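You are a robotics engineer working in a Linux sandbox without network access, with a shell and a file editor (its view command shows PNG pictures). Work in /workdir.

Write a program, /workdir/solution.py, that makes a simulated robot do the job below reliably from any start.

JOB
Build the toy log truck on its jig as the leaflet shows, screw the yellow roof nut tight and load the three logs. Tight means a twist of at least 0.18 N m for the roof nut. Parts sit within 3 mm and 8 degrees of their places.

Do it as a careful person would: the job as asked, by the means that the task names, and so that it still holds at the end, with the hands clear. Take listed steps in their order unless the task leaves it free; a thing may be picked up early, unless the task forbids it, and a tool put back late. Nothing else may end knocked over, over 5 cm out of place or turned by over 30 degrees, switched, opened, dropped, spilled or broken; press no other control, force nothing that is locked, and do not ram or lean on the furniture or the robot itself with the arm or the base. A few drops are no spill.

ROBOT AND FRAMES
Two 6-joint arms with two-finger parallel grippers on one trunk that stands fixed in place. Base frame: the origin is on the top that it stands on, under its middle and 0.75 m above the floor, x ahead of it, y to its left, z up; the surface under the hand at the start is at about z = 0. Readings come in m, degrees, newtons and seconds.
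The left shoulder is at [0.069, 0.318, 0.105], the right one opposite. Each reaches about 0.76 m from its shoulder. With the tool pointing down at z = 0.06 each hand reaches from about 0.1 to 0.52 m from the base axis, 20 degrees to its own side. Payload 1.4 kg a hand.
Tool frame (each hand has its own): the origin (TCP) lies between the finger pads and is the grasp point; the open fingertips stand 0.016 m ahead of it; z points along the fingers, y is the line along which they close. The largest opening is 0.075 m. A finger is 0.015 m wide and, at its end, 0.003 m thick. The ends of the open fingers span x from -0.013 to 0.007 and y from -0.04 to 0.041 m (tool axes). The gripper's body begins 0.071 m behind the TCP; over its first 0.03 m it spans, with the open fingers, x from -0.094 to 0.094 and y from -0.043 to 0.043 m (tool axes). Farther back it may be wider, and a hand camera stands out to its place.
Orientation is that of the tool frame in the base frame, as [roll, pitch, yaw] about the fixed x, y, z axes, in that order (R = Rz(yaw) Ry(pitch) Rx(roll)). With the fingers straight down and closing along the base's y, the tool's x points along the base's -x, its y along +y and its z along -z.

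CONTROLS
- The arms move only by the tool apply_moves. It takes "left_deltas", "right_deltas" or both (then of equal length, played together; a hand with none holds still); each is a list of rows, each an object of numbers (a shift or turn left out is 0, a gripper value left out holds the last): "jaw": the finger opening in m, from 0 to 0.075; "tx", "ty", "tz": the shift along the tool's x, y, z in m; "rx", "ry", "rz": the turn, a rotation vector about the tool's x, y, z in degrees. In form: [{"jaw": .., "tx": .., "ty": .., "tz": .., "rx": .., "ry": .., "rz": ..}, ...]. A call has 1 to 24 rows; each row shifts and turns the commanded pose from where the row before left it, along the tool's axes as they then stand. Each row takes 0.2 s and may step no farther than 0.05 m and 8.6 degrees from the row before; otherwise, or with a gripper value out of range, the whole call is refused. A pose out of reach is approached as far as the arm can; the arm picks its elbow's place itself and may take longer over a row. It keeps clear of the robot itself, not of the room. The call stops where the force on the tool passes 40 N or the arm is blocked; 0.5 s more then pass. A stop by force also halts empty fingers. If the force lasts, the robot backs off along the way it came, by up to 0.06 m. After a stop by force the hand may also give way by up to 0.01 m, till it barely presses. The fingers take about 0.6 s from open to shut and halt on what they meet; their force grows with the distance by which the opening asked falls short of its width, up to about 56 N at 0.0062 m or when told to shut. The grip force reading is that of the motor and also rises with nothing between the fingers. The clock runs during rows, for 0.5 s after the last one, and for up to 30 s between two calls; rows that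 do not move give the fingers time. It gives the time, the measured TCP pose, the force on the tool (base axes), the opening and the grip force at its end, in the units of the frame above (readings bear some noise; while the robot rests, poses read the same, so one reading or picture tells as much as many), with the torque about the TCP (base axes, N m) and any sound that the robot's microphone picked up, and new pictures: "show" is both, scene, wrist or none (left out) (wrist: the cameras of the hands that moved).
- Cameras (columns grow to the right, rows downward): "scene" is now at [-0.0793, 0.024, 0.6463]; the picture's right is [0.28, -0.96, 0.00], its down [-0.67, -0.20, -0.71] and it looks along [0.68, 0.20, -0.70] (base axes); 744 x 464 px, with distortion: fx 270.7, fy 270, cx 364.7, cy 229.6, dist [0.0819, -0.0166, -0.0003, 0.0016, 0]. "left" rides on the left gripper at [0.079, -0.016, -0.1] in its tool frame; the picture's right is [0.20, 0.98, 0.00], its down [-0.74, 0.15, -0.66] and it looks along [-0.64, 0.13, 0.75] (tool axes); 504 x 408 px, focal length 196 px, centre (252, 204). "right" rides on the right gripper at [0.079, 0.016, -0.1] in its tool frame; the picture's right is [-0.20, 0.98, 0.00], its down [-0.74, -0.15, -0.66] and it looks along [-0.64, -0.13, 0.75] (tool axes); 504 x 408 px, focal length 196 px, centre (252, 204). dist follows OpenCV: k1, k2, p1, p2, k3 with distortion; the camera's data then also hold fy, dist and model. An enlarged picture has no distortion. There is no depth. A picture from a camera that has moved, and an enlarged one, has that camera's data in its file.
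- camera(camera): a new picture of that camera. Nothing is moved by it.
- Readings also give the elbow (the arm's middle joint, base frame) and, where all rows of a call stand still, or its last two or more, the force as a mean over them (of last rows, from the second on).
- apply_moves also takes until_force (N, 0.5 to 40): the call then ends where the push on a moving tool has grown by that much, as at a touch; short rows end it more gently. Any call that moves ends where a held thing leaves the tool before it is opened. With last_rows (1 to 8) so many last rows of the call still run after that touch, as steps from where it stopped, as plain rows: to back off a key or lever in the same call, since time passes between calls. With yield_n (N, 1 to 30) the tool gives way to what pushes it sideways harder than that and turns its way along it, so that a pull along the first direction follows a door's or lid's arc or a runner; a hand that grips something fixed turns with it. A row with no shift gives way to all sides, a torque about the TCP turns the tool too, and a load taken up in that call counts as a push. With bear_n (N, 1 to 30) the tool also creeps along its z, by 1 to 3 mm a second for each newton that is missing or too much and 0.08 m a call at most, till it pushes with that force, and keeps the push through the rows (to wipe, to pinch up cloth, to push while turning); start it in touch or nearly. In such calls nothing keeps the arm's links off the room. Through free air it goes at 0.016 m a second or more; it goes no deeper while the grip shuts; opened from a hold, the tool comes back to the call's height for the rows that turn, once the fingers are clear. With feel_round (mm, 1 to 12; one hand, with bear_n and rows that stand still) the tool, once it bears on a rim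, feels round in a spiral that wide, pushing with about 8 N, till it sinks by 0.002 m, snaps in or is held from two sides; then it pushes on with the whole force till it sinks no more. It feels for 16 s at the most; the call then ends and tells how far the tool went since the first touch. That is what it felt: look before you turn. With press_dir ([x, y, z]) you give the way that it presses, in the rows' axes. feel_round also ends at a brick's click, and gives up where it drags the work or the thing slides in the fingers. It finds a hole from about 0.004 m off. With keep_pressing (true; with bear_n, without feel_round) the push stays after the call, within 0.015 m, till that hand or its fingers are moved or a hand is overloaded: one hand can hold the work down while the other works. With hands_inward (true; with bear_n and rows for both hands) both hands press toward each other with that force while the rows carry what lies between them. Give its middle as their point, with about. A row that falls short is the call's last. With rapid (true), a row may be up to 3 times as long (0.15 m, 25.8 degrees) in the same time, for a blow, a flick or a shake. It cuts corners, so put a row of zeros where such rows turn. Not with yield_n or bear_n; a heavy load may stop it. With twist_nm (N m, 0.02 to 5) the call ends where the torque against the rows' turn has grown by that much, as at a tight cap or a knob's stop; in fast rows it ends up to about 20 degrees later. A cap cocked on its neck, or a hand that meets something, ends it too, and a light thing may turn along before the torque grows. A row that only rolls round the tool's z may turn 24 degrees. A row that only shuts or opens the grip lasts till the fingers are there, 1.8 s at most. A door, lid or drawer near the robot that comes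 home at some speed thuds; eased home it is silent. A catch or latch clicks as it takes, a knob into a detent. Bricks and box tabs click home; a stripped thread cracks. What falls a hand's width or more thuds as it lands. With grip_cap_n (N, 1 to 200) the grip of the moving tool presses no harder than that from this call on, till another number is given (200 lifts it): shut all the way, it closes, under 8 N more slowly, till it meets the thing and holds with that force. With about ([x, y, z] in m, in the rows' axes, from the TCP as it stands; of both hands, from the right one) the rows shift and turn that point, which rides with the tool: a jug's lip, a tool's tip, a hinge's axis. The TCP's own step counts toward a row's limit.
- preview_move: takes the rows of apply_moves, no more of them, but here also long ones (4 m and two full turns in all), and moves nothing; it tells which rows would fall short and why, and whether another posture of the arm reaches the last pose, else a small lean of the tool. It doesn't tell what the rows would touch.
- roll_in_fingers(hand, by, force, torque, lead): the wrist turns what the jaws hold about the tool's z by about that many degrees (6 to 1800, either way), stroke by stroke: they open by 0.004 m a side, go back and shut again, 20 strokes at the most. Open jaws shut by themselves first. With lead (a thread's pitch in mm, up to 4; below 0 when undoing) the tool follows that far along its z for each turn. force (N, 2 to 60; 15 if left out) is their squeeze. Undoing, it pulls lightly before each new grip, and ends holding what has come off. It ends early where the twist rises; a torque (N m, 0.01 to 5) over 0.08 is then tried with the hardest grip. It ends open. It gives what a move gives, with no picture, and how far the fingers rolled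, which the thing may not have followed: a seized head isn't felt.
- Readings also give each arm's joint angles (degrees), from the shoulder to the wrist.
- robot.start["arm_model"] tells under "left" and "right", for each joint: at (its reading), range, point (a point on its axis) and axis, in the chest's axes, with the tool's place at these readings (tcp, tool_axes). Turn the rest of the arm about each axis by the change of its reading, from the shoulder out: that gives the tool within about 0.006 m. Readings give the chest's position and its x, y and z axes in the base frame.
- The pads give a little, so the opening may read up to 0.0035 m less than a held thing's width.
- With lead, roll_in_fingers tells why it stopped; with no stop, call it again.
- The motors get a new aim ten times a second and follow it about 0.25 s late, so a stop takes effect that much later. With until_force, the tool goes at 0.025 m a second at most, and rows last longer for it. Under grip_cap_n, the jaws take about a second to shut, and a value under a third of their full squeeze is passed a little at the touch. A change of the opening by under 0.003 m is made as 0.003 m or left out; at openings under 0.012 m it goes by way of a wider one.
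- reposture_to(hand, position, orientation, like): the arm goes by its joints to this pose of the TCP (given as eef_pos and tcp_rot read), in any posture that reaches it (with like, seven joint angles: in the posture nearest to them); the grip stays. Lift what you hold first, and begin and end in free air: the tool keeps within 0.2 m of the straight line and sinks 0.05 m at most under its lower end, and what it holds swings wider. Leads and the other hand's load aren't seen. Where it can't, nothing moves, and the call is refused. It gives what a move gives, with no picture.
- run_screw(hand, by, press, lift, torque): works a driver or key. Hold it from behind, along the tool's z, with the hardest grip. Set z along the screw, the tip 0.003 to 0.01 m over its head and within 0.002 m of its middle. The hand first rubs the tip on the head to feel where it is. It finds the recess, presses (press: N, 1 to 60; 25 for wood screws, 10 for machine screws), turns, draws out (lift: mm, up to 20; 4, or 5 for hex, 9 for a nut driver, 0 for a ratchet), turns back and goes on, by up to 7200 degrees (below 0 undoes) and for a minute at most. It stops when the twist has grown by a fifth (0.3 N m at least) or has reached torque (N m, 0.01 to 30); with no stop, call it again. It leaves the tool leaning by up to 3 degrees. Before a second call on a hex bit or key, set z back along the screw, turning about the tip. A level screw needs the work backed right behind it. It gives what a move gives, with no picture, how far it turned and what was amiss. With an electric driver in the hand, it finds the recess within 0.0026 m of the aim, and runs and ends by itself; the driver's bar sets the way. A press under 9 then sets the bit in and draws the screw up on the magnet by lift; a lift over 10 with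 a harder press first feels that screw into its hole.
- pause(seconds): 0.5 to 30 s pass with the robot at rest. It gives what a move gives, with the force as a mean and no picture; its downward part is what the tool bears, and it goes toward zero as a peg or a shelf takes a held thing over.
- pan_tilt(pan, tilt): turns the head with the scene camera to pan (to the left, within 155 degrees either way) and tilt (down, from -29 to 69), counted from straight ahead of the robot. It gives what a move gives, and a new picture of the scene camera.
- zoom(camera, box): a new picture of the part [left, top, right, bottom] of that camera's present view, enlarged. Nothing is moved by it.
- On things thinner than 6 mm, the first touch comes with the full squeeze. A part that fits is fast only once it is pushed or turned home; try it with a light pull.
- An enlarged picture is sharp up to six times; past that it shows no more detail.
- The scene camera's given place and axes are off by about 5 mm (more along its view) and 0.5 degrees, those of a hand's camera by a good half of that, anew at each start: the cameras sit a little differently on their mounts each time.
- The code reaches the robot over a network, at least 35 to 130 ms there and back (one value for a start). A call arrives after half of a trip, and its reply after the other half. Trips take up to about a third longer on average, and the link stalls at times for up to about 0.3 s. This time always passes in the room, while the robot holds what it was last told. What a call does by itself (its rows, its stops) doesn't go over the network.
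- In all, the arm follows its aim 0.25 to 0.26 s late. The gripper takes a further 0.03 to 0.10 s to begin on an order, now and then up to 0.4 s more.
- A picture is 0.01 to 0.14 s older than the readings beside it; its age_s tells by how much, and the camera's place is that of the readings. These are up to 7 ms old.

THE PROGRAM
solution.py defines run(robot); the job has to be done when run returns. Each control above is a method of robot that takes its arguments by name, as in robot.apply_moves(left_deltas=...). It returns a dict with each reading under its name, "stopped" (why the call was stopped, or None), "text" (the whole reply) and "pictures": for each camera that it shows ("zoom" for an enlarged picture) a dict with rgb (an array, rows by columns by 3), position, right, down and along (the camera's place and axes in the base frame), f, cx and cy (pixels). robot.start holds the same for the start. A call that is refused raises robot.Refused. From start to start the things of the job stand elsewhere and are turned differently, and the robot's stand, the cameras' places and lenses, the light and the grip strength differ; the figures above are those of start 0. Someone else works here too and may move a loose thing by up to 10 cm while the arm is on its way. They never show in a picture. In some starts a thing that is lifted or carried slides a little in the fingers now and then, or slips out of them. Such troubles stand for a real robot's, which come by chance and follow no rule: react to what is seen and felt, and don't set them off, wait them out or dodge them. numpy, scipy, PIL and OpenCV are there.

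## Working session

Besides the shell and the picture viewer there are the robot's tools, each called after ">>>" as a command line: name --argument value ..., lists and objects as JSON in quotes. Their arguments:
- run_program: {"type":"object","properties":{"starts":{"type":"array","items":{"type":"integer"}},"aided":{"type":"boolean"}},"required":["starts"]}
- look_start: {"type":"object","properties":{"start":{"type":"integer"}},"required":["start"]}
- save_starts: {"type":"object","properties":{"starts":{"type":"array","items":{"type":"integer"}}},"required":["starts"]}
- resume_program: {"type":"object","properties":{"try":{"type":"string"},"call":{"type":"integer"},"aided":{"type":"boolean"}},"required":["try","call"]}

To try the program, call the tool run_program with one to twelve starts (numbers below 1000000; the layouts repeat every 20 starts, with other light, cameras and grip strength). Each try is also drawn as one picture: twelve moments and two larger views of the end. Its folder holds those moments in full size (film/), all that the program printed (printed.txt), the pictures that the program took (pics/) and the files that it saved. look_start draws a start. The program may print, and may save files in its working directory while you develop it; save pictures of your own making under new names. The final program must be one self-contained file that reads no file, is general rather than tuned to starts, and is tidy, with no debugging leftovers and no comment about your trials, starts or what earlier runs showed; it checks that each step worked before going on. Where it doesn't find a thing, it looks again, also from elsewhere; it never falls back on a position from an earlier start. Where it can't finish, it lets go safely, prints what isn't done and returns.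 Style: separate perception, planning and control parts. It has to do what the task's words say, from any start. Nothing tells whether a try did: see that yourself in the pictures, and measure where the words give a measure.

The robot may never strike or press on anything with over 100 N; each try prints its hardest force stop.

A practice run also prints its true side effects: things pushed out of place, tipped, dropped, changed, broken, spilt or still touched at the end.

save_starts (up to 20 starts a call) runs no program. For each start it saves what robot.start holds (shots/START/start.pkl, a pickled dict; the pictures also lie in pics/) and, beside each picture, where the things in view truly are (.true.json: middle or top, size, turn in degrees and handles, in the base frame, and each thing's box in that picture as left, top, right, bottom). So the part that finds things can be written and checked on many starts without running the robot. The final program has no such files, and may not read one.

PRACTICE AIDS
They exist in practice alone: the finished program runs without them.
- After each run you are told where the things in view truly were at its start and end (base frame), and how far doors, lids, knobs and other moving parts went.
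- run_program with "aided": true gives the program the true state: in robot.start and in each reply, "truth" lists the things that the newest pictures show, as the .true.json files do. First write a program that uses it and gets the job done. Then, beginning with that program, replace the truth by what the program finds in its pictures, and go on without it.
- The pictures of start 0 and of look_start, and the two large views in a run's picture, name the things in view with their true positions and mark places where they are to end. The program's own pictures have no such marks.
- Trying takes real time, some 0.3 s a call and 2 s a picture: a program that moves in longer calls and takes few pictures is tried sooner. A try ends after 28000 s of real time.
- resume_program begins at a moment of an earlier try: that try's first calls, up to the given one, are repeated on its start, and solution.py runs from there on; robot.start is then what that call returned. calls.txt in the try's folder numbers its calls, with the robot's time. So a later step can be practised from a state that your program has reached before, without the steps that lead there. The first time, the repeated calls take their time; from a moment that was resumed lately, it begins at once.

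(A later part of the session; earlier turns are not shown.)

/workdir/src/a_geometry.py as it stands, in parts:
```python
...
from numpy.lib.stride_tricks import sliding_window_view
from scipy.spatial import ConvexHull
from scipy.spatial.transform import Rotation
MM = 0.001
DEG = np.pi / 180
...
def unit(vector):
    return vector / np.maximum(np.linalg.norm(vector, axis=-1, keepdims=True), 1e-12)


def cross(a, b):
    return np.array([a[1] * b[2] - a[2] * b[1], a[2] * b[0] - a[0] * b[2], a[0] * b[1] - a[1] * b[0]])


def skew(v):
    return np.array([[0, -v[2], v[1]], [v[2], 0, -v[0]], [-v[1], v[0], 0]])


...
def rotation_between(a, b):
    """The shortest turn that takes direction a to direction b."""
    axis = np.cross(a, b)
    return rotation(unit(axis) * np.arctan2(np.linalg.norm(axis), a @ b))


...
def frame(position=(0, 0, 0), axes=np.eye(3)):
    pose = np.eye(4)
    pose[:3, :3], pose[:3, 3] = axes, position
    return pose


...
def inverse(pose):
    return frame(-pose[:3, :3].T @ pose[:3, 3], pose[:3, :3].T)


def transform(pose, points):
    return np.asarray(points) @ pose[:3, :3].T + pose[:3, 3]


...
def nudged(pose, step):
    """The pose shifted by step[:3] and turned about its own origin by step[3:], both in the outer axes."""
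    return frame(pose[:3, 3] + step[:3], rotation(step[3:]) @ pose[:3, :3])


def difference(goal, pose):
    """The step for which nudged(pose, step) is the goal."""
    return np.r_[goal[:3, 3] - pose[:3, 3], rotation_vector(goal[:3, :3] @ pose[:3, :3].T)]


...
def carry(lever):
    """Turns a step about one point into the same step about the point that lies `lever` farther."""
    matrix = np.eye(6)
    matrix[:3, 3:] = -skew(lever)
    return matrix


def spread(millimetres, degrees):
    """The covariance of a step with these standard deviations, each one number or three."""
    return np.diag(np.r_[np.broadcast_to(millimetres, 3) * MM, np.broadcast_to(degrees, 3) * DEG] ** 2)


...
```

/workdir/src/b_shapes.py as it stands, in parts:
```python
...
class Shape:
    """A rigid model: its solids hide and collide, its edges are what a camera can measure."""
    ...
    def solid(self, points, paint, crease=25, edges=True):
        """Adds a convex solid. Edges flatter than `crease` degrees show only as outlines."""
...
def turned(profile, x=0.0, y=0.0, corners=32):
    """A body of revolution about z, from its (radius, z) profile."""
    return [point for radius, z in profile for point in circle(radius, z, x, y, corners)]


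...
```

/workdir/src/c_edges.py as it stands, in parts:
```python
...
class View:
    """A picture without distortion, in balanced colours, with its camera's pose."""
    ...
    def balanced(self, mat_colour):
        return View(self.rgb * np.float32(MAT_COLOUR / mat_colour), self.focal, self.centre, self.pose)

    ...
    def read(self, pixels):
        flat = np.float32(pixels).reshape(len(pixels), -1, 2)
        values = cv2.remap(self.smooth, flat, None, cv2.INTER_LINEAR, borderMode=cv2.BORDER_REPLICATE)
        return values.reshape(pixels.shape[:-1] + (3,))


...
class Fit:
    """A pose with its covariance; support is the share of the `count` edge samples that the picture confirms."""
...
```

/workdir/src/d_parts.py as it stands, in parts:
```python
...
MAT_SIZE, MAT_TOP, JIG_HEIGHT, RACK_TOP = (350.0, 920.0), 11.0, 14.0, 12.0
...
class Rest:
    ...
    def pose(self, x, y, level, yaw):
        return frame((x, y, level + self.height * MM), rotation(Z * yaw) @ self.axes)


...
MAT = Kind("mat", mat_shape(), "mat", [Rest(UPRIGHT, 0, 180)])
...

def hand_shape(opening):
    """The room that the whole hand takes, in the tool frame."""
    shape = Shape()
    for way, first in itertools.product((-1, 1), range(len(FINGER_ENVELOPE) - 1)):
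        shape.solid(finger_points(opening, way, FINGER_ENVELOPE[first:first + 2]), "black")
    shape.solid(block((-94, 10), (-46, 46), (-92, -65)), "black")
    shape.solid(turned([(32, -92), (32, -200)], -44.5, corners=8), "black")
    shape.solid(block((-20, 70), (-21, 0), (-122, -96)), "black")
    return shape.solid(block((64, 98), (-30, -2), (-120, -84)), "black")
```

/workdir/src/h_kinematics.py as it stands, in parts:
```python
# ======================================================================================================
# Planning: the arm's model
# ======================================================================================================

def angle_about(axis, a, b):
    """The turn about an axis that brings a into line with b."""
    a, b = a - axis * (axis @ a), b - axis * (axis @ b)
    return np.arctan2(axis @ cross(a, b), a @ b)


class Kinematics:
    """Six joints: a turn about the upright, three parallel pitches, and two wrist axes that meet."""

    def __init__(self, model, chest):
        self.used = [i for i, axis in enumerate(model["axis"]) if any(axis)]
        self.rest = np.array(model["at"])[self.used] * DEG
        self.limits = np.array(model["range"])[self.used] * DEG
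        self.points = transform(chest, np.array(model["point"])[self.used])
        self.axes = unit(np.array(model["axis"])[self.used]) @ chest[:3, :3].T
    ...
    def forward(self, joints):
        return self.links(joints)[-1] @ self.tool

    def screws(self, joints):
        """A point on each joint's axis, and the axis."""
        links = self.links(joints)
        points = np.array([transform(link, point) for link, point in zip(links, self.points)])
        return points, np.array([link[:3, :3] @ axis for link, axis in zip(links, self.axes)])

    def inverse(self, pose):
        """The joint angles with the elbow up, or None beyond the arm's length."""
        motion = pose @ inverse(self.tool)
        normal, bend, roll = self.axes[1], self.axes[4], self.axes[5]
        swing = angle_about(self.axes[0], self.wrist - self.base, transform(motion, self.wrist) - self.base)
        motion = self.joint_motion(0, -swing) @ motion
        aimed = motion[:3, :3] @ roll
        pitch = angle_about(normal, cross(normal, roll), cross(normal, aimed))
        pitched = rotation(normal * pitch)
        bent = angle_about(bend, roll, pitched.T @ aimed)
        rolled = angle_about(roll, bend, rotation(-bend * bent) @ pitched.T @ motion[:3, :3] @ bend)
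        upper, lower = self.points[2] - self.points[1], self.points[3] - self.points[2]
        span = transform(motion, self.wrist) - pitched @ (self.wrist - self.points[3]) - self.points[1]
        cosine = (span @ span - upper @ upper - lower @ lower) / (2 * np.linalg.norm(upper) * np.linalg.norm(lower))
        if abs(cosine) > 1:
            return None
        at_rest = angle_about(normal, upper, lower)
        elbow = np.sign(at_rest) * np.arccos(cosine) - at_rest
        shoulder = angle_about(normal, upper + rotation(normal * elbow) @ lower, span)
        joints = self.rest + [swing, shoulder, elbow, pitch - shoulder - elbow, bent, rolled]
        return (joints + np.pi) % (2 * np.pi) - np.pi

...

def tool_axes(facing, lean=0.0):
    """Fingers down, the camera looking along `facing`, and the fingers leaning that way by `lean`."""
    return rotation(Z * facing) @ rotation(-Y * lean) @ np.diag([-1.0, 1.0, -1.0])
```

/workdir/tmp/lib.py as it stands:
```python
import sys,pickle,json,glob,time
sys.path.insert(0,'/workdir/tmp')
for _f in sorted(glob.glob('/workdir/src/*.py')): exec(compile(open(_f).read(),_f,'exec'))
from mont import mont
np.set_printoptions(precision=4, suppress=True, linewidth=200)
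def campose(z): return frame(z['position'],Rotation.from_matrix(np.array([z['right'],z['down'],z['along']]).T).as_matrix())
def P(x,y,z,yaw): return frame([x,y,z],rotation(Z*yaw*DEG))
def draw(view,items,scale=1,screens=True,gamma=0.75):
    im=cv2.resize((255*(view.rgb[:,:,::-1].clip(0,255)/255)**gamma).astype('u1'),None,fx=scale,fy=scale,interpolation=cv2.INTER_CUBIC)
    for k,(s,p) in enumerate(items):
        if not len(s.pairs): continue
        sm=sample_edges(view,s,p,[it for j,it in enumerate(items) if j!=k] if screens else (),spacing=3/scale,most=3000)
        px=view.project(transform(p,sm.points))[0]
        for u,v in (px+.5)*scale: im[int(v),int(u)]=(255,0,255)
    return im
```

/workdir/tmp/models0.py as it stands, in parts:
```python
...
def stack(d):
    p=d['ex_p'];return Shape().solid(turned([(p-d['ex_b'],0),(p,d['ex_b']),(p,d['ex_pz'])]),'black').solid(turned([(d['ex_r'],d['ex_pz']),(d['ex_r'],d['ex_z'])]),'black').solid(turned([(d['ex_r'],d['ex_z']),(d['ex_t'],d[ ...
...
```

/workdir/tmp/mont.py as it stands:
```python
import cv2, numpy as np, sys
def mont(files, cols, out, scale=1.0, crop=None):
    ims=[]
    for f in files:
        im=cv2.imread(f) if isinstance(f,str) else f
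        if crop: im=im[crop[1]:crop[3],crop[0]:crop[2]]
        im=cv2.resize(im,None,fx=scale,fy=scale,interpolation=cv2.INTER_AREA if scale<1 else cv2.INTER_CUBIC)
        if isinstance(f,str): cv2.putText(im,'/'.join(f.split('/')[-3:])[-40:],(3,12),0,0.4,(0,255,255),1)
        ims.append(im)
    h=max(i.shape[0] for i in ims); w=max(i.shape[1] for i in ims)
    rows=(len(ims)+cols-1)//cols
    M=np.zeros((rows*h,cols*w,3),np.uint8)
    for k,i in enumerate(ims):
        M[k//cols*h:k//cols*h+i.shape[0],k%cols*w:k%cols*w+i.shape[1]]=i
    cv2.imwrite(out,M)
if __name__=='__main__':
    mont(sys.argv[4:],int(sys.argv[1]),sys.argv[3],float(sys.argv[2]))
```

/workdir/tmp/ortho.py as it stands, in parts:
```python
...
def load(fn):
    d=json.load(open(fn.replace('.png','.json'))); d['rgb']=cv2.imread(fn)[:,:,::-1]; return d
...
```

View /workdir/tmp/m.png

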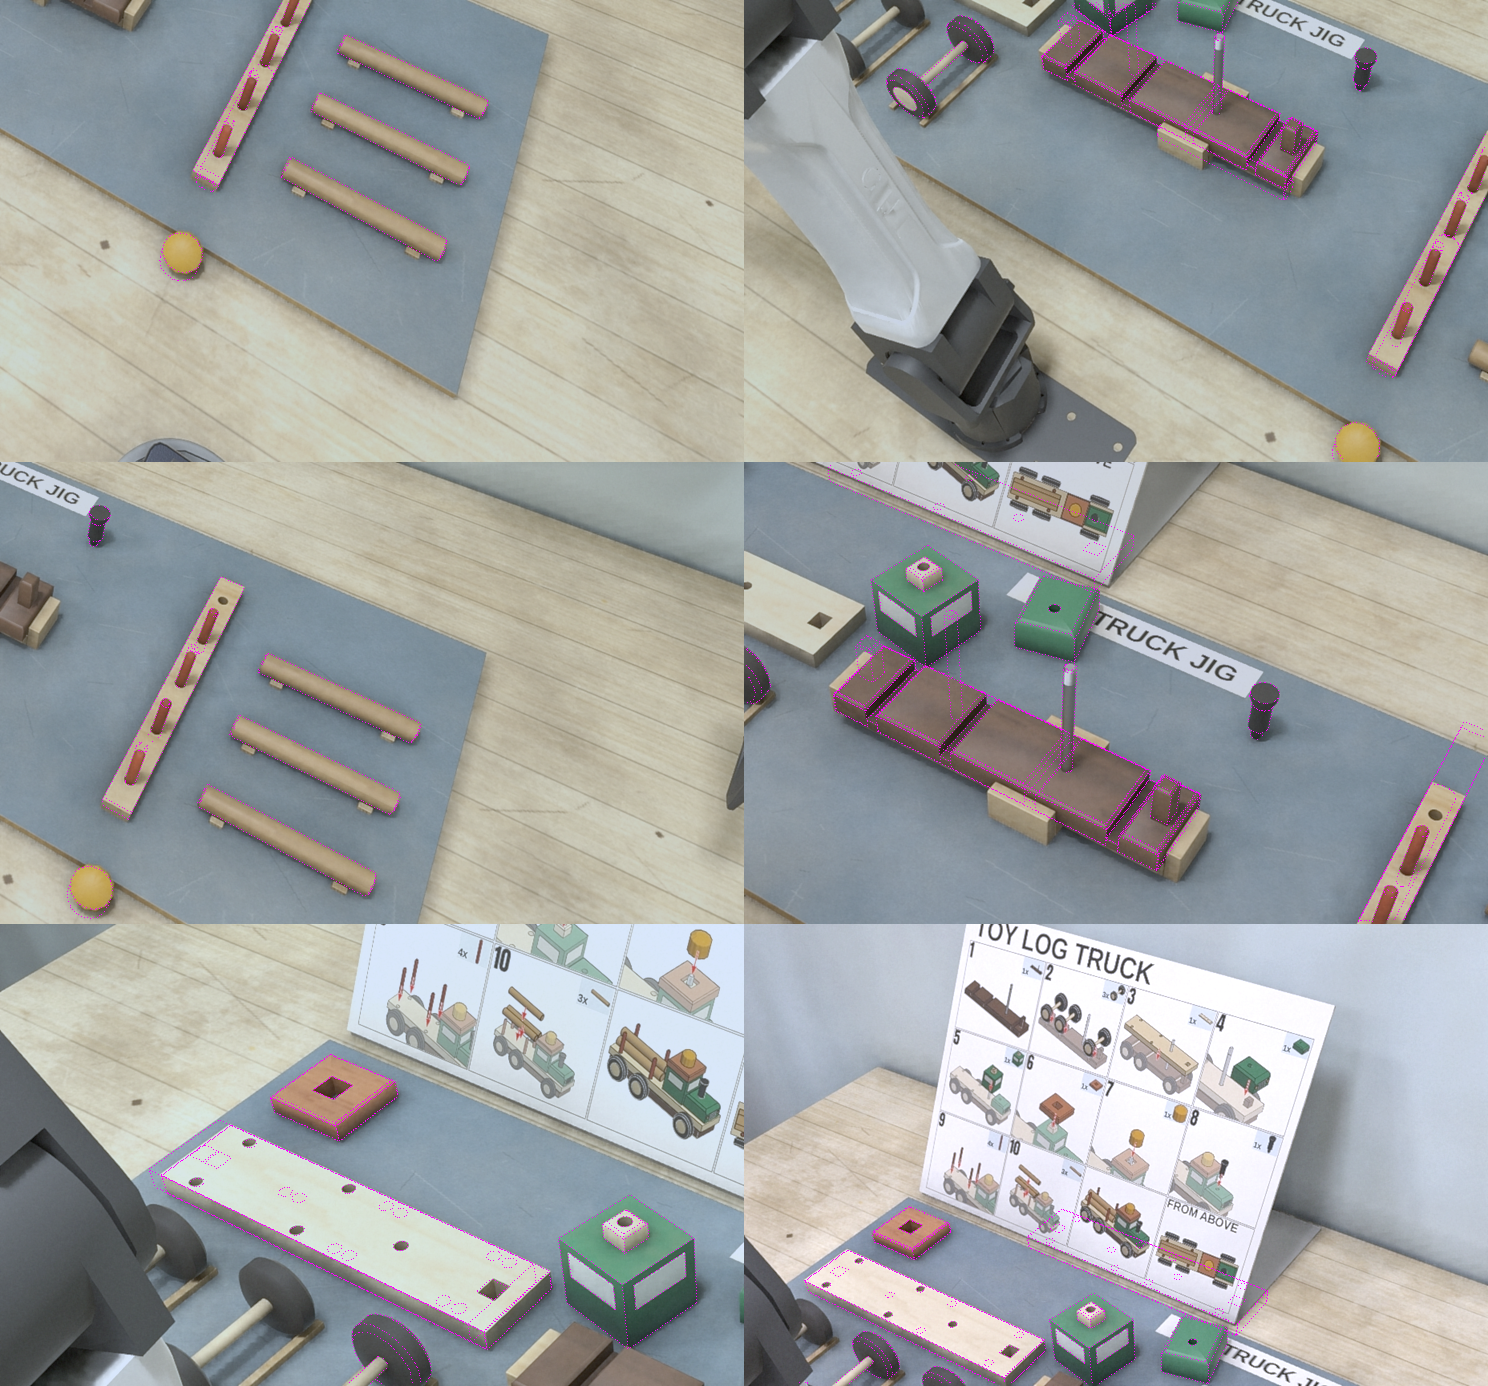

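```bash
cd /workdir && python - <<'E'
import pickle,json,glob,numpy as np
for s in range(20):
    th={}
    for f in glob.glob(f'shots/{s}/pics/*.true.json'):
        for t in json.load(open(f))['things']: th[t['name']]=t
    print(s,' | '.join(f"{n.split()[-1]} {th[n]['centre']} y{th[n]['yaw']:.0f} t{th[n]['tilt']}" for n in('exhaust stack','roof nut','truck hood','truck cab') if n in th))
for s in (0,3,5):
    o=pickle.load(open(f'runs/007_start{s}/views.pkl','rb'))
    print([(t,int(z['f']),np.median(z['rgb'].reshape(-1,3),0).astype(int).tolist()) for t,z,l in o[3:]])
print({k:v for k,v in o[0][1].items() if k!='rgb'}); print({k:v for k,v in o[3][1].items() if k!='rgb'}); print(o[0][2])
E
```

```text
0 stack [0.44, 0.154, 0.033] y-134 t0 | nut [0.234, 0.382, 0.022] y-67 t0 | hood [0.449, 0.395, 0.025] y136 t0 | cab [0.482, 0.623, 0.043] y61 t0
1 stack [0.462, 0.129, 0.033] y177 t0 | nut [0.271, 0.184, 0.022] y-90 t0 | hood [0.486, 0.44, 0.025] y-5 t0 | cab [0.441, 0.37, 0.043] y-1 t0
2 stack [0.437, 0.137, 0.033] y-175 t0 | nut [0.164, 0.11, 0.016] y-157 t30 | hood [0.426, 0.449, 0.025] y170 t0 | cab [0.472, 0.54, 0.043] y-90 t0
3 stack [0.458, 0.208, 0.033] y-110 t0 | nut [0.163, 0.07, 0.016] y-40 t26 | hood [0.476, 0.378, 0.025] y12 t0 | cab [0.422, 0.456, 0.043] y-102 t0
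4 stack [0.453, -0.052, 0.033] y109 t0 | nut [0.236, 0.3, 0.022] y167 t0 | hood [0.472, 0.631, 0.025] y-90 t0 | cab [0.423, 0.441, 0.043] y-114 t0
5 stack [0.514, 0.281, 0.033] y117 t0 | nut [0.279, 0.451, 0.022] y78 t0 | hood [0.491, 0.614, 0.025] y81 t0 | cab [0.493, 0.369, 0.043] y12 t0
6 stack [0.448, -0.049, 0.033] y25 t0 | nut [0.19, -0.028, 0.022] y110 t0 | hood [0.472, 0.631, 0.025] y-90 t0 | cab [0.46, 0.345, 0.043] y-111 t0
7 stack [0.444, -0.023, 0.033] y-21 t0 | nut [0.156, 0.166, 0.014] y-99 t90 | hood [0.456, 0.652, 0.025] y-22 t0 | cab [0.449, 0.315, 0.043] y-159 t0
8 stack [0.485, 0.053, 0.033] y94 t0 | hood [0.472, 0.631, 0.025] y-90 t0 | cab [0.427, 0.503, 0.043] y157 t0
9 stack [0.468, 0.273, 0.033] y-108 t0 | nut [0.222, 0.026, 0.022] y23 t0 | hood [0.472, 0.631, 0.025] y-90 t0 | cab [0.451, 0.337, 0.043] y78 t0
10 stack [0.501, 0.308, 0.033] y-134 t0 | nut [0.24, 0.317, 0.022] y-40 t0 | hood [0.472, 0.631, 0.025] y-90 t0 | cab [0.492, 0.503, 0.043] y-108 t0
11 stack [0.494, 0.025, 0.033] y-28 t0 | nut [0.324, -0.129, 0.022] y-113 t0 | hood [0.484, 0.447, 0.025] y-178 t0 | cab [0.489, 0.546, 0.043] y-32 t0
12 stack [0.549, 0.243, 0.008] y90 t85 | nut [0.244, 0.36, 0.022] y-108 t0 | hood [0.45, 0.432, 0.025] y171 t0 | cab [0.425, 0.346, 0.043] y-44 t0
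13 stack [0.523, 0.069, 0.033] y126 t0 | nut [0.16, 0.217, 0.011] y82 t0 | hood [0.464, 0.557, 0.025] y-151 t0 | cab [0.474, 0.433, 0.043] y-56 t0
14 stack [0.356, 0.143, 0.033] y-69 t0 | nut [0.254, 0.227, 0.022] y-69 t0 | hood [0.472, 0.631, 0.025] y-90 t0 | cab [0.483, 0.522, 0.043] y158 t0
15 stack [0.535, 0.167, 0.022] y-67 t0 | nut [0.179, 0.439, 0.022] y164 t0 | hood [0.473, 0.604, 0.025] y-11 t0 | cab [0.423, 0.446, 0.043] y121 t0
16 stack [0.436, 0.223, 0.033] y-162 t0 | nut [0.164, -0.042, 0.017] y-78 t28 | hood [0.468, 0.569, 0.025] y-128 t0 | cab [0.457, 0.464, 0.043] y79 t0
17 stack [0.532, 0.24, 0.022] y-173 t0 | nut [0.312, 0.158, 0.022] y98 t0 | hood [0.45, 0.424, 0.025] y87 t0 | cab [0.485, 0.324, 0.043] y-2 t0
18 stack [0.52, 0.09, 0.033] y-25 t0 | nut [0.243, 0.385, 0.022] y-31 t0 | hood [0.472, 0.631, 0.025] y-90 t0 | cab [0.424, 0.428, 0.043] y112 t0
19 stack [0.442, 0.046, 0.033] y-90 t0 | nut [0.258, 0.173, 0.022] y149 t0 | hood [0.481, 0.338, 0.025] y-172 t0 | cab [0.488, 0.611, 0.043] y-23 t0
[('scene', 270, [155, 123, 93]), ('full', 281, [159, 126, 96]), ('tile', 625, [187, 146, 101]), ('tile', 920, [113, 105, 92]), ('tile', 1216, [100, 91, 74]), ('tile', 885, [155, 123, 95]), ('tile', 1227, [111, 104, 90]), ('tile', 1550, [134, 114, 96]), ('leaf', 959, [185, 158, 125])]
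[('scene', 349, [196, 192, 160]), ('full', 358, [197, 193, 159]), ('tile', 820, [225, 203, 159]), ('tile', 920, [148, 158, 151]), ('tile', 1208, [140, 150, 135]), ('tile', 884, [187, 176, 152]), ('tile', 1224, [143, 155, 149]), ('tile', 1545, [155, 158, 149]), ('leaf', 953, [166, 165, 140])]
[('scene', 333, [149, 166, 154]), ('full', 342, [156, 171, 158]), ('tile', 777, [183, 185, 161]), ('tile', 919, [115, 141, 151]), ('tile', 1214, [107, 130, 130]), ('tile', 890, [150, 158, 152]), ('tile', 1223, [111, 137, 149]), ('tile', 1547, [123, 146, 153]), ('leaf', 952, [167, 188, 180])]
{'position': array([0.1608, 0.5172, 0.275 ]), 'right': array([-0.9841,  0.1711, -0.0483]), 'down': array([0.0586, 0.5684, 0.8207]), 'along': array([ 0.1679,  0.8048, -0.5693]), 'f': 196.3, 'cx': 252.0, 'cy': 204.0, 'age_s': 0.131}
{'position': array([-0.0911,  0.0429,  0.6412]), 'right': array([ 0.5282, -0.8491,  0.    ]), 'down': array([-0.6311, -0.3926, -0.669 ]), 'along': array([ 0.5681,  0.3534, -0.7432]), 'f': 333.3, 'cx': 364.7, 'cy': 229.6, 'fy': 332.5, 'dist': array([ 0.0819, -0.0166, -0.0003,  0.0016,  0.    ]), 'model': 'radial', 'age_s': 0.119}
{'stopped': None, 'text': "time: 4.2\nleft_eef_pos: [0.1826, 0.617, 0.1976]\nleft_tcp_rot: [179.9, 14.4, -111.3]\nleft_force: [-1.7, -4.4, -4.8]\nleft_moment: [0.06, 0.02, -0.08]\nleft_width: 0.075\nleft_grip_force: 0.0\nleft_joint angles: [-68.9, 13.8, 0.0, 71.4, 80.3, 90.0, -0.2]\nleft_elbow: [0.0901, 0.3778, 0.361]\nright_eef_pos: [0.3969, -0.2966, 0.1189]\nright_tcp_rot: [179.8, -2.2, -180.0]\nright_force: [0.0, -0.2, -0.4]\nright_moment: [-0.02, 0.03, -0.05]\nright_width: 0.075\nright_grip_force: 0.1\nright_joint angles: [0.4, 26.7, 0.0, 73.4, 82.2, 89.7, 0.4]\nright_elbow: [0.199, -0.2988, 0.3409]\nleft joints allow a turn about the tool's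 z of: [120.0, -120.0]\nchest position: [-0.0, -0.0001, 0.105]\nchest axes: [[1.0, 0.0, 0.0], [0.0, 1.0, 0.0], [0.0, 0.0, 1.0]]\nhead pan, tilt: [18.7, 54.7]", 'time': 4.2, 'left_eef_pos': [0.1826, 0.617, 0.1976], 'left_tcp_rot': [179.9, 14.4, -111.3], 'left_force': [-1.7, -4.4, -4.8], 'left_moment': [0.06, 0.02, -0.08], 'left_width': 0.075, 'left_grip_force': 0.0, 'left_joint angles': [-68.9, 13.8, 0.0, 71.4, 80.3, 90.0, -0.2], 'left_elbow': [0.0901, 0.3778, 0.361], 'right_eef_pos': [0.3969, -0.2966, 0.1189], 'right_tcp_rot': [179.8, -2.2, -180.0], 'right_force': [0.0, -0.2, -0.4], 'right_moment': [-0.02, 0.03, -0.05], 'right_width': 0.075, 'right_grip_force': 0.1, 'right_joint angles': [0.4, 26.7, 0.0, 73.4, 82.2, 89.7, 0.4], 'right_elbow': [0.199, -0.2988, 0.3409], "left joints allow a turn about the tool's z of": [120.0, -120.0], 'chest position': [-0.0, -0.0001, 0.105], 'chest axes': [[1.0, 0.0, 0.0], [0.0, 1.0, 0.0], [0.0, 0.0, 1.0]], 'head pan, tilt': [18.7, 54.7]}
```

```bash
cd /workdir
git init -q . 2>/dev/null; mv src/h_kinematics.py src/f_kinematics.py
python - <<'E'
p='/workdir/src/f_kinematics.py'; s=open(p).read()
i=s.index('def angle_about'); j=s.index('class Kinematics')
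s=s[:i]+'''def angle_about(axis, a, b):
    """The turn about an axis that brings a into line with b; a and b may be stacks of vectors."""
    return np.arctan2(np.sum((a @ skew(axis).T) * b, -1), np.sum(a * b, -1) - (a @ axis) * (b @ axis))


def spin(axis, angles, vectors):
    """Stacks of vectors turned about an axis by their angles."""
    along = (vectors @ axis)[..., None] * axis
    return along + (vectors - along) * np.cos(angles)[..., None] + vectors @ skew(axis).T * np.sin(angles)[..., None]


'''+s[j:]
i=s.index('    def inverse(self, pose):'); j=s.index('def tool_axes')
s=s[:i]+'''    def inverse(self, poses):
        """The joint angles with the elbow up for a pose or a stack of poses; NaN beyond the arm's length."""
        motions = poses @ inverse(self.tool)
        upright, normal, bend, roll = self.axes[[0, 1, 4, 5]]
        wrist = motions[..., :3, :3] @ self.wrist + motions[..., :3, 3] - self.base
        swing = angle_about(upright, self.wrist - self.base, wrist)
        aimed, sideways = (spin(upright, -swing, motions[..., :3, :3] @ axis) for axis in (roll, bend))
        pitch = angle_about(normal, roll, aimed)
        bent = angle_about(bend, roll, spin(normal, -pitch, aimed))
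        rolled = angle_about(roll, bend, spin(bend, -bent, spin(normal, -pitch, sideways)))
        upper, lower = self.points[2] - self.points[1], self.points[3] - self.points[2]
        span = spin(upright, -swing, wrist) + self.base - self.points[1] - spin(normal, pitch, self.wrist - self.points[3])
        cosine = (np.sum(span ** 2, -1) - upper @ upper - lower @ lower) / (2 * np.sqrt((upper @ upper) * (lower @ lower)))
        at_rest = angle_about(normal, upper, lower)
        elbow = np.sign(at_rest) * np.arccos(np.where(np.abs(cosine) < 0.97, cosine, np.nan)) - at_rest
        shoulder = angle_about(normal, upper + spin(normal, elbow, lower), span)
        joints = self.rest + np.stack([swing, shoulder, elbow, pitch - shoulder - elbow, bent, rolled], -1)
        return (joints + np.pi) % (2 * np.pi) - np.pi

    def margin(self, joints):
        """The least angle left to a joint's end."""
        return np.nan_to_num(np.minimum(joints - self.limits[:, 0], self.limits[:, 1] - joints).min(-1), nan=-np.pi)

    def limbs(self):
        """Rough shapes of the foot, the upper arm and the forearm, each with the link that carries it."""
        def limb(start, end, radius):
            axes, length = rotation_between(Z, unit(end - start)), np.linalg.norm(end - start) / MM
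            rod = turned([(radius, -radius * 0.7), (radius, length + radius * 0.7)], corners=8)
            return Shape().solid(transform(frame(start / MM, axes), rod), "black")

        foot = self.base * (1, 1, 0)
        return [(limb(foot, foot + Z * self.points[1, 2], 50), 0), (limb(self.points[1], self.points[2], 45), 1),
                (limb(self.points[2], self.points[3], 55), 2), (limb(self.points[3], self.wrist, 40), 3)]


'''+s[j:]
s=s.replace("# Planning: the arm's model","# The arm's model")
open(p,'w').write(s)
p='/workdir/src/a_geometry.py'; s=open(p).read()
s=s.replace('from scipy.spatial import ConvexHull','from scipy.linalg import block_diag\nfrom scipy.spatial import ConvexHull')
open(p,'w').write(s)
p='/workdir/src/d_parts.py'; s=open(p).read()
s=s.replace('def hand_shape(opening):','@lru_cache(maxsize=None)\ndef hand_shape(opening):')
open(p,'w').write(s)
p='/workdir/src/c_edges.py'; s=open(p).read()
s=s.replace('''        return View(self.rgb * np.float32(MAT_COLOUR / mat_colour), self.focal, self.centre, self.pose)''','''        """The view with the mat at MAT_COLOUR; what is burnt out stays white."""
        gains = np.float32(MAT_COLOUR / mat_colour)
        burnt = np.clip((self.rgb.min(2, keepdims=True) - 200) / 45, 0, 1)
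        return View(self.rgb * (gains + burnt * (gains.max() - gains)), self.focal, self.centre, self.pose)''')
open(p,'w').write(s)
E
cat > src/g_belief.py <<'E'


# ======================================================================================================
# Perception: one Kalman filter over the cameras, the arm's errors and the poses of all things
# ======================================================================================================

class Node:
    """An uncertain pose in its parent's frame, or in the base frame if it has no parent."""

    def __init__(self, pose, parent=None):
        self.pose, self.parent, self.span = pose, parent, None

    def world(self):
        return self.pose if self.parent is None else self.parent.world() @ self.pose

    def twists(self):
        """What each of the node's unknowns does to its pose, as a step about the base's origin."""
        axes = np.eye(3) if self.parent is None else self.parent.world()[:3, :3]
        return carry(-self.world()[:3, 3]) @ block_diag(axes, axes)

    def correct(self, step):
        self.pose = nudged(self.pose, step)


class Thing(Node):
    def __init__(self, kind, pose, parent=None):
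        super().__init__(pose, parent)
        self.kind, self.shape = kind, kind.shape
        self.missed = 0


class Hand(Node):
    """The true tool pose. Each joint is off its reading by a fixed offset, by sag and by some wandering play."""
    OFFSET, SAG, PLAY = np.full(6, 2.0 * DEG), np.full(6, 4 * DEG), np.array([0.35, 0.3, 0.3, 0.4, 0.4, 0.4]) * DEG

    def __init__(self, kinematics, reading):
        super().__init__(reading)
        self.kinematics, self.joints, self.errors = kinematics, kinematics.inverse(reading), np.zeros(18)

    def effect(self, joints):
        points, axes = self.kinematics.screws(joints)
        weight = transform(self.kinematics.forward(joints), (-0.03, 0, -0.1))
        return np.hstack([np.eye(6), np.diag(np.sum(axes * np.cross(weight - points, -Z), 1)), np.eye(6)])

    def true_joints(self):
        return self.joints + self.effect(self.joints) @ self.errors

    def twists(self):
        points, axes = self.kinematics.screws(self.true_joints())
        return np.vstack([np.cross(points, axes).T, axes.T]) @ self.effect(self.joints)

    def correct(self, step):
        self.errors += step
        self.pose = self.kinematics.forward(self.true_joints())

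    def joints_for(self, poses):
        """What the joints must read for the tool to truly be at a pose, or at a stack of poses."""
        joints = self.kinematics.inverse(poses)
        return joints - self.effect(joints if joints.ndim == 1 and np.isfinite(joints).all() else self.joints) @ self.errors


class Belief:
    def __init__(self):
        self.nodes, self.covariance = [], np.zeros((0, 0))

    def add(self, node, covariance):
        node.span = slice(len(self.covariance), len(self.covariance) + len(covariance))
        self.nodes.append(node)
        self.covariance = block_diag(self.covariance, covariance)
        return node

    def reset(self, node, pose, parent, covariance):
        node.pose, node.parent = pose, parent
        self.covariance[node.span, :] = self.covariance[:, node.span] = 0
        self.covariance[node.span, node.span] = covariance

    def loosen(self, node, covariance):
        self.covariance[node.span, node.span] += covariance

    def move_hand(self, hand, reading):
        """Takes a new reading; the farther the joints went, the less of their play is still known."""
        joints = hand.kinematics.inverse(reading)
        moved = np.abs(joints - hand.joints)
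        kept = np.exp(-moved / (6 * DEG) - moved.sum() / (60 * DEG) - 0.005)
        play = slice(hand.span.stop - 6, hand.span.stop)
        self.covariance[play, :] *= kept[:, None]
        self.covariance[:, play] *= kept
        self.covariance[play, play] += np.diag(hand.PLAY ** 2 * (1 - kept ** 2))
        hand.joints = joints
        hand.correct(np.r_[np.zeros(12), (kept - 1) * hand.errors[12:]])

    def rates(self, node, viewer):
        """How the unknowns move a node as it is seen from another."""
        rates = np.zeros((6, len(self.covariance)))
        for sign, link in ((1, node), (-1, viewer)):
            while link is not None:
                rates[:, link.span] += sign * link.twists()
                link = link.parent
        return carry(node.world()[:3, 3]) @ rates

    def expect(self, node, viewer):
        rates = self.rates(node, viewer)
        return Fit(node.world(), rates @ self.covariance @ rates.T + spread(0.01, 0.01))

    def absorb(self, node, viewer, fit):
        """Takes in a fit that was made with expect(node, viewer) as its prior."""
        rates, prior = self.rates(node, viewer), self.expect(node, viewer)
        gain = self.covariance @ rates.T @ np.linalg.inv(prior.spread)
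        viewpoint = viewer.world()
        for _ in range(2):
            step = gain @ difference(fit.pose, viewpoint @ inverse(viewer.world()) @ node.world())
            for other in self.nodes:
                other.correct(step[other.span])
        self.covariance -= gain @ (prior.spread - fit.spread) @ gain.T
        self.covariance = (self.covariance + self.covariance.T) / 2


def tool_reading(reply, side="left"):
    return frame(reply[f"{side}_eef_pos"], Rotation.from_euler("xyz", reply[f"{side}_tcp_rot"], degrees=True).as_matrix())


def camera_reading(picture):
    axes = np.column_stack([picture["right"], picture["down"], picture["along"]])
    return frame(picture["position"], Rotation.from_matrix(axes).as_matrix())


class Bench:
    """All that is known: the working hand, the cameras, and the things found so far."""

    def __init__(self, start):
        chest = frame(start["chest position"], np.transpose(start["chest axes"]))
        self.kinematics = Kinematics(start["arm_model"]["left"], chest)
        self.limbs = self.kinematics.limbs()
        self.idle_hand = hand_shape(0.075), tool_reading(start, "right")
        self.mount = inverse(tool_reading(start)) @ camera_reading(start["pictures"]["left"])
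        self.belief = Belief()
        self.hand = self.belief.add(Hand(self.kinematics, tool_reading(start)),
                                    np.diag(np.r_[Hand.OFFSET, Hand.SAG, Hand.PLAY] ** 2))
        self.cameras = {"left": self.belief.add(Node(self.mount, self.hand), spread(3, 0.35)),
                        "scene": self.belief.add(Node(camera_reading(start["pictures"]["scene"])), spread(5, 0.5))}
        self.opening = start["left_width"]
        self.things = []

    def add(self, kind, pose, covariance, parent=None):
        self.things.append(self.belief.add(Thing(kind, pose, parent), covariance))
        return self.things[-1]

    def all(self, kind):
        return [thing for thing in self.things if thing.kind is kind]

    def one(self, kind):
        return next(iter(self.all(kind)), None)

    def held(self):
        return next((thing for thing in self.things if thing.parent is self.hand), None)

    def bodies(self, *without):
        return [(thing.shape, thing.world()) for thing in self.things if thing not in without]

    def robot_bodies(self):
        links = self.kinematics.links(self.hand.true_joints())
        return [(hand_shape(round(self.opening, 3)), self.hand.pose)] + [(shape, links[i]) for shape, i in self.limbs]

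    def level(self, point):
        """The height of the mat or the table under a point."""
        local = transform(inverse(self.one(MAT).pose), point)
        return MAT_TOP * MM if np.all(np.abs(local[:2]) < np.array(MAT_SIZE) * MM / 2) else 0.0
E
cat > tmp/t15.py <<'E'
exec(open('tmp/lib.py').read())
st=pickle.load(open('shots/0/start.pkl','rb')); b=Bench(st); k=b.kinematics
print(k.points,k.axes,k.limits/DEG,k.rest/DEG,k.wrist,b.mount,sep='\n')
rng=np.random.default_rng(0); q=k.rest+rng.normal(0,.3,(1000,6)); T=np.array([k.forward(x) for x in q]); t=time.time(); q2=k.inverse(T); print(time.time()-t,np.nanpercentile(np.abs(q2-q).max(1),[50,90,99]),np.isnan(q2).any(1).mean())
t=time.time(); [k.inverse(x) for x in T]; print(time.time()-t)
E
python tmp/t15.py
```

```text
[[0.06   0.3    0.0645]
 [0.0694 0.3177 0.1054]
 [0.114  0.4024 0.3514]
 [0.2317 0.6255 0.3497]
 [0.2506 0.6615 0.2763]
 [0.2322 0.6272 0.2404]]
[[ 0.      0.     -1.    ]
 [-0.8846  0.4664  0.    ]
 [-0.8846  0.4664  0.    ]
 [-0.8846  0.4664  0.    ]
 [ 0.4663  0.8845  0.0154]
 [-0.0001 -0.0173  0.9999]]
[[-148.  173.]
 [ -88.  118.]
 [   2.  175.]
 [ -88.   88.]
 [   2.  178.]
 [-118.  118.]]
[-62.2   21.27  82.88  74.96  90.46 -61.96]
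[0.2322 0.6266 0.2757]
[[ 0.2029 -0.7383 -0.6432  0.0784]
 [ 0.9792  0.1533  0.133  -0.0171]
 [ 0.0004 -0.6569  0.754  -0.0998]
 [ 0.      0.      0.      1.    ]]
0.00107574462890625 [0.     0.     0.0001] 0.0
0.1651761531829834
```

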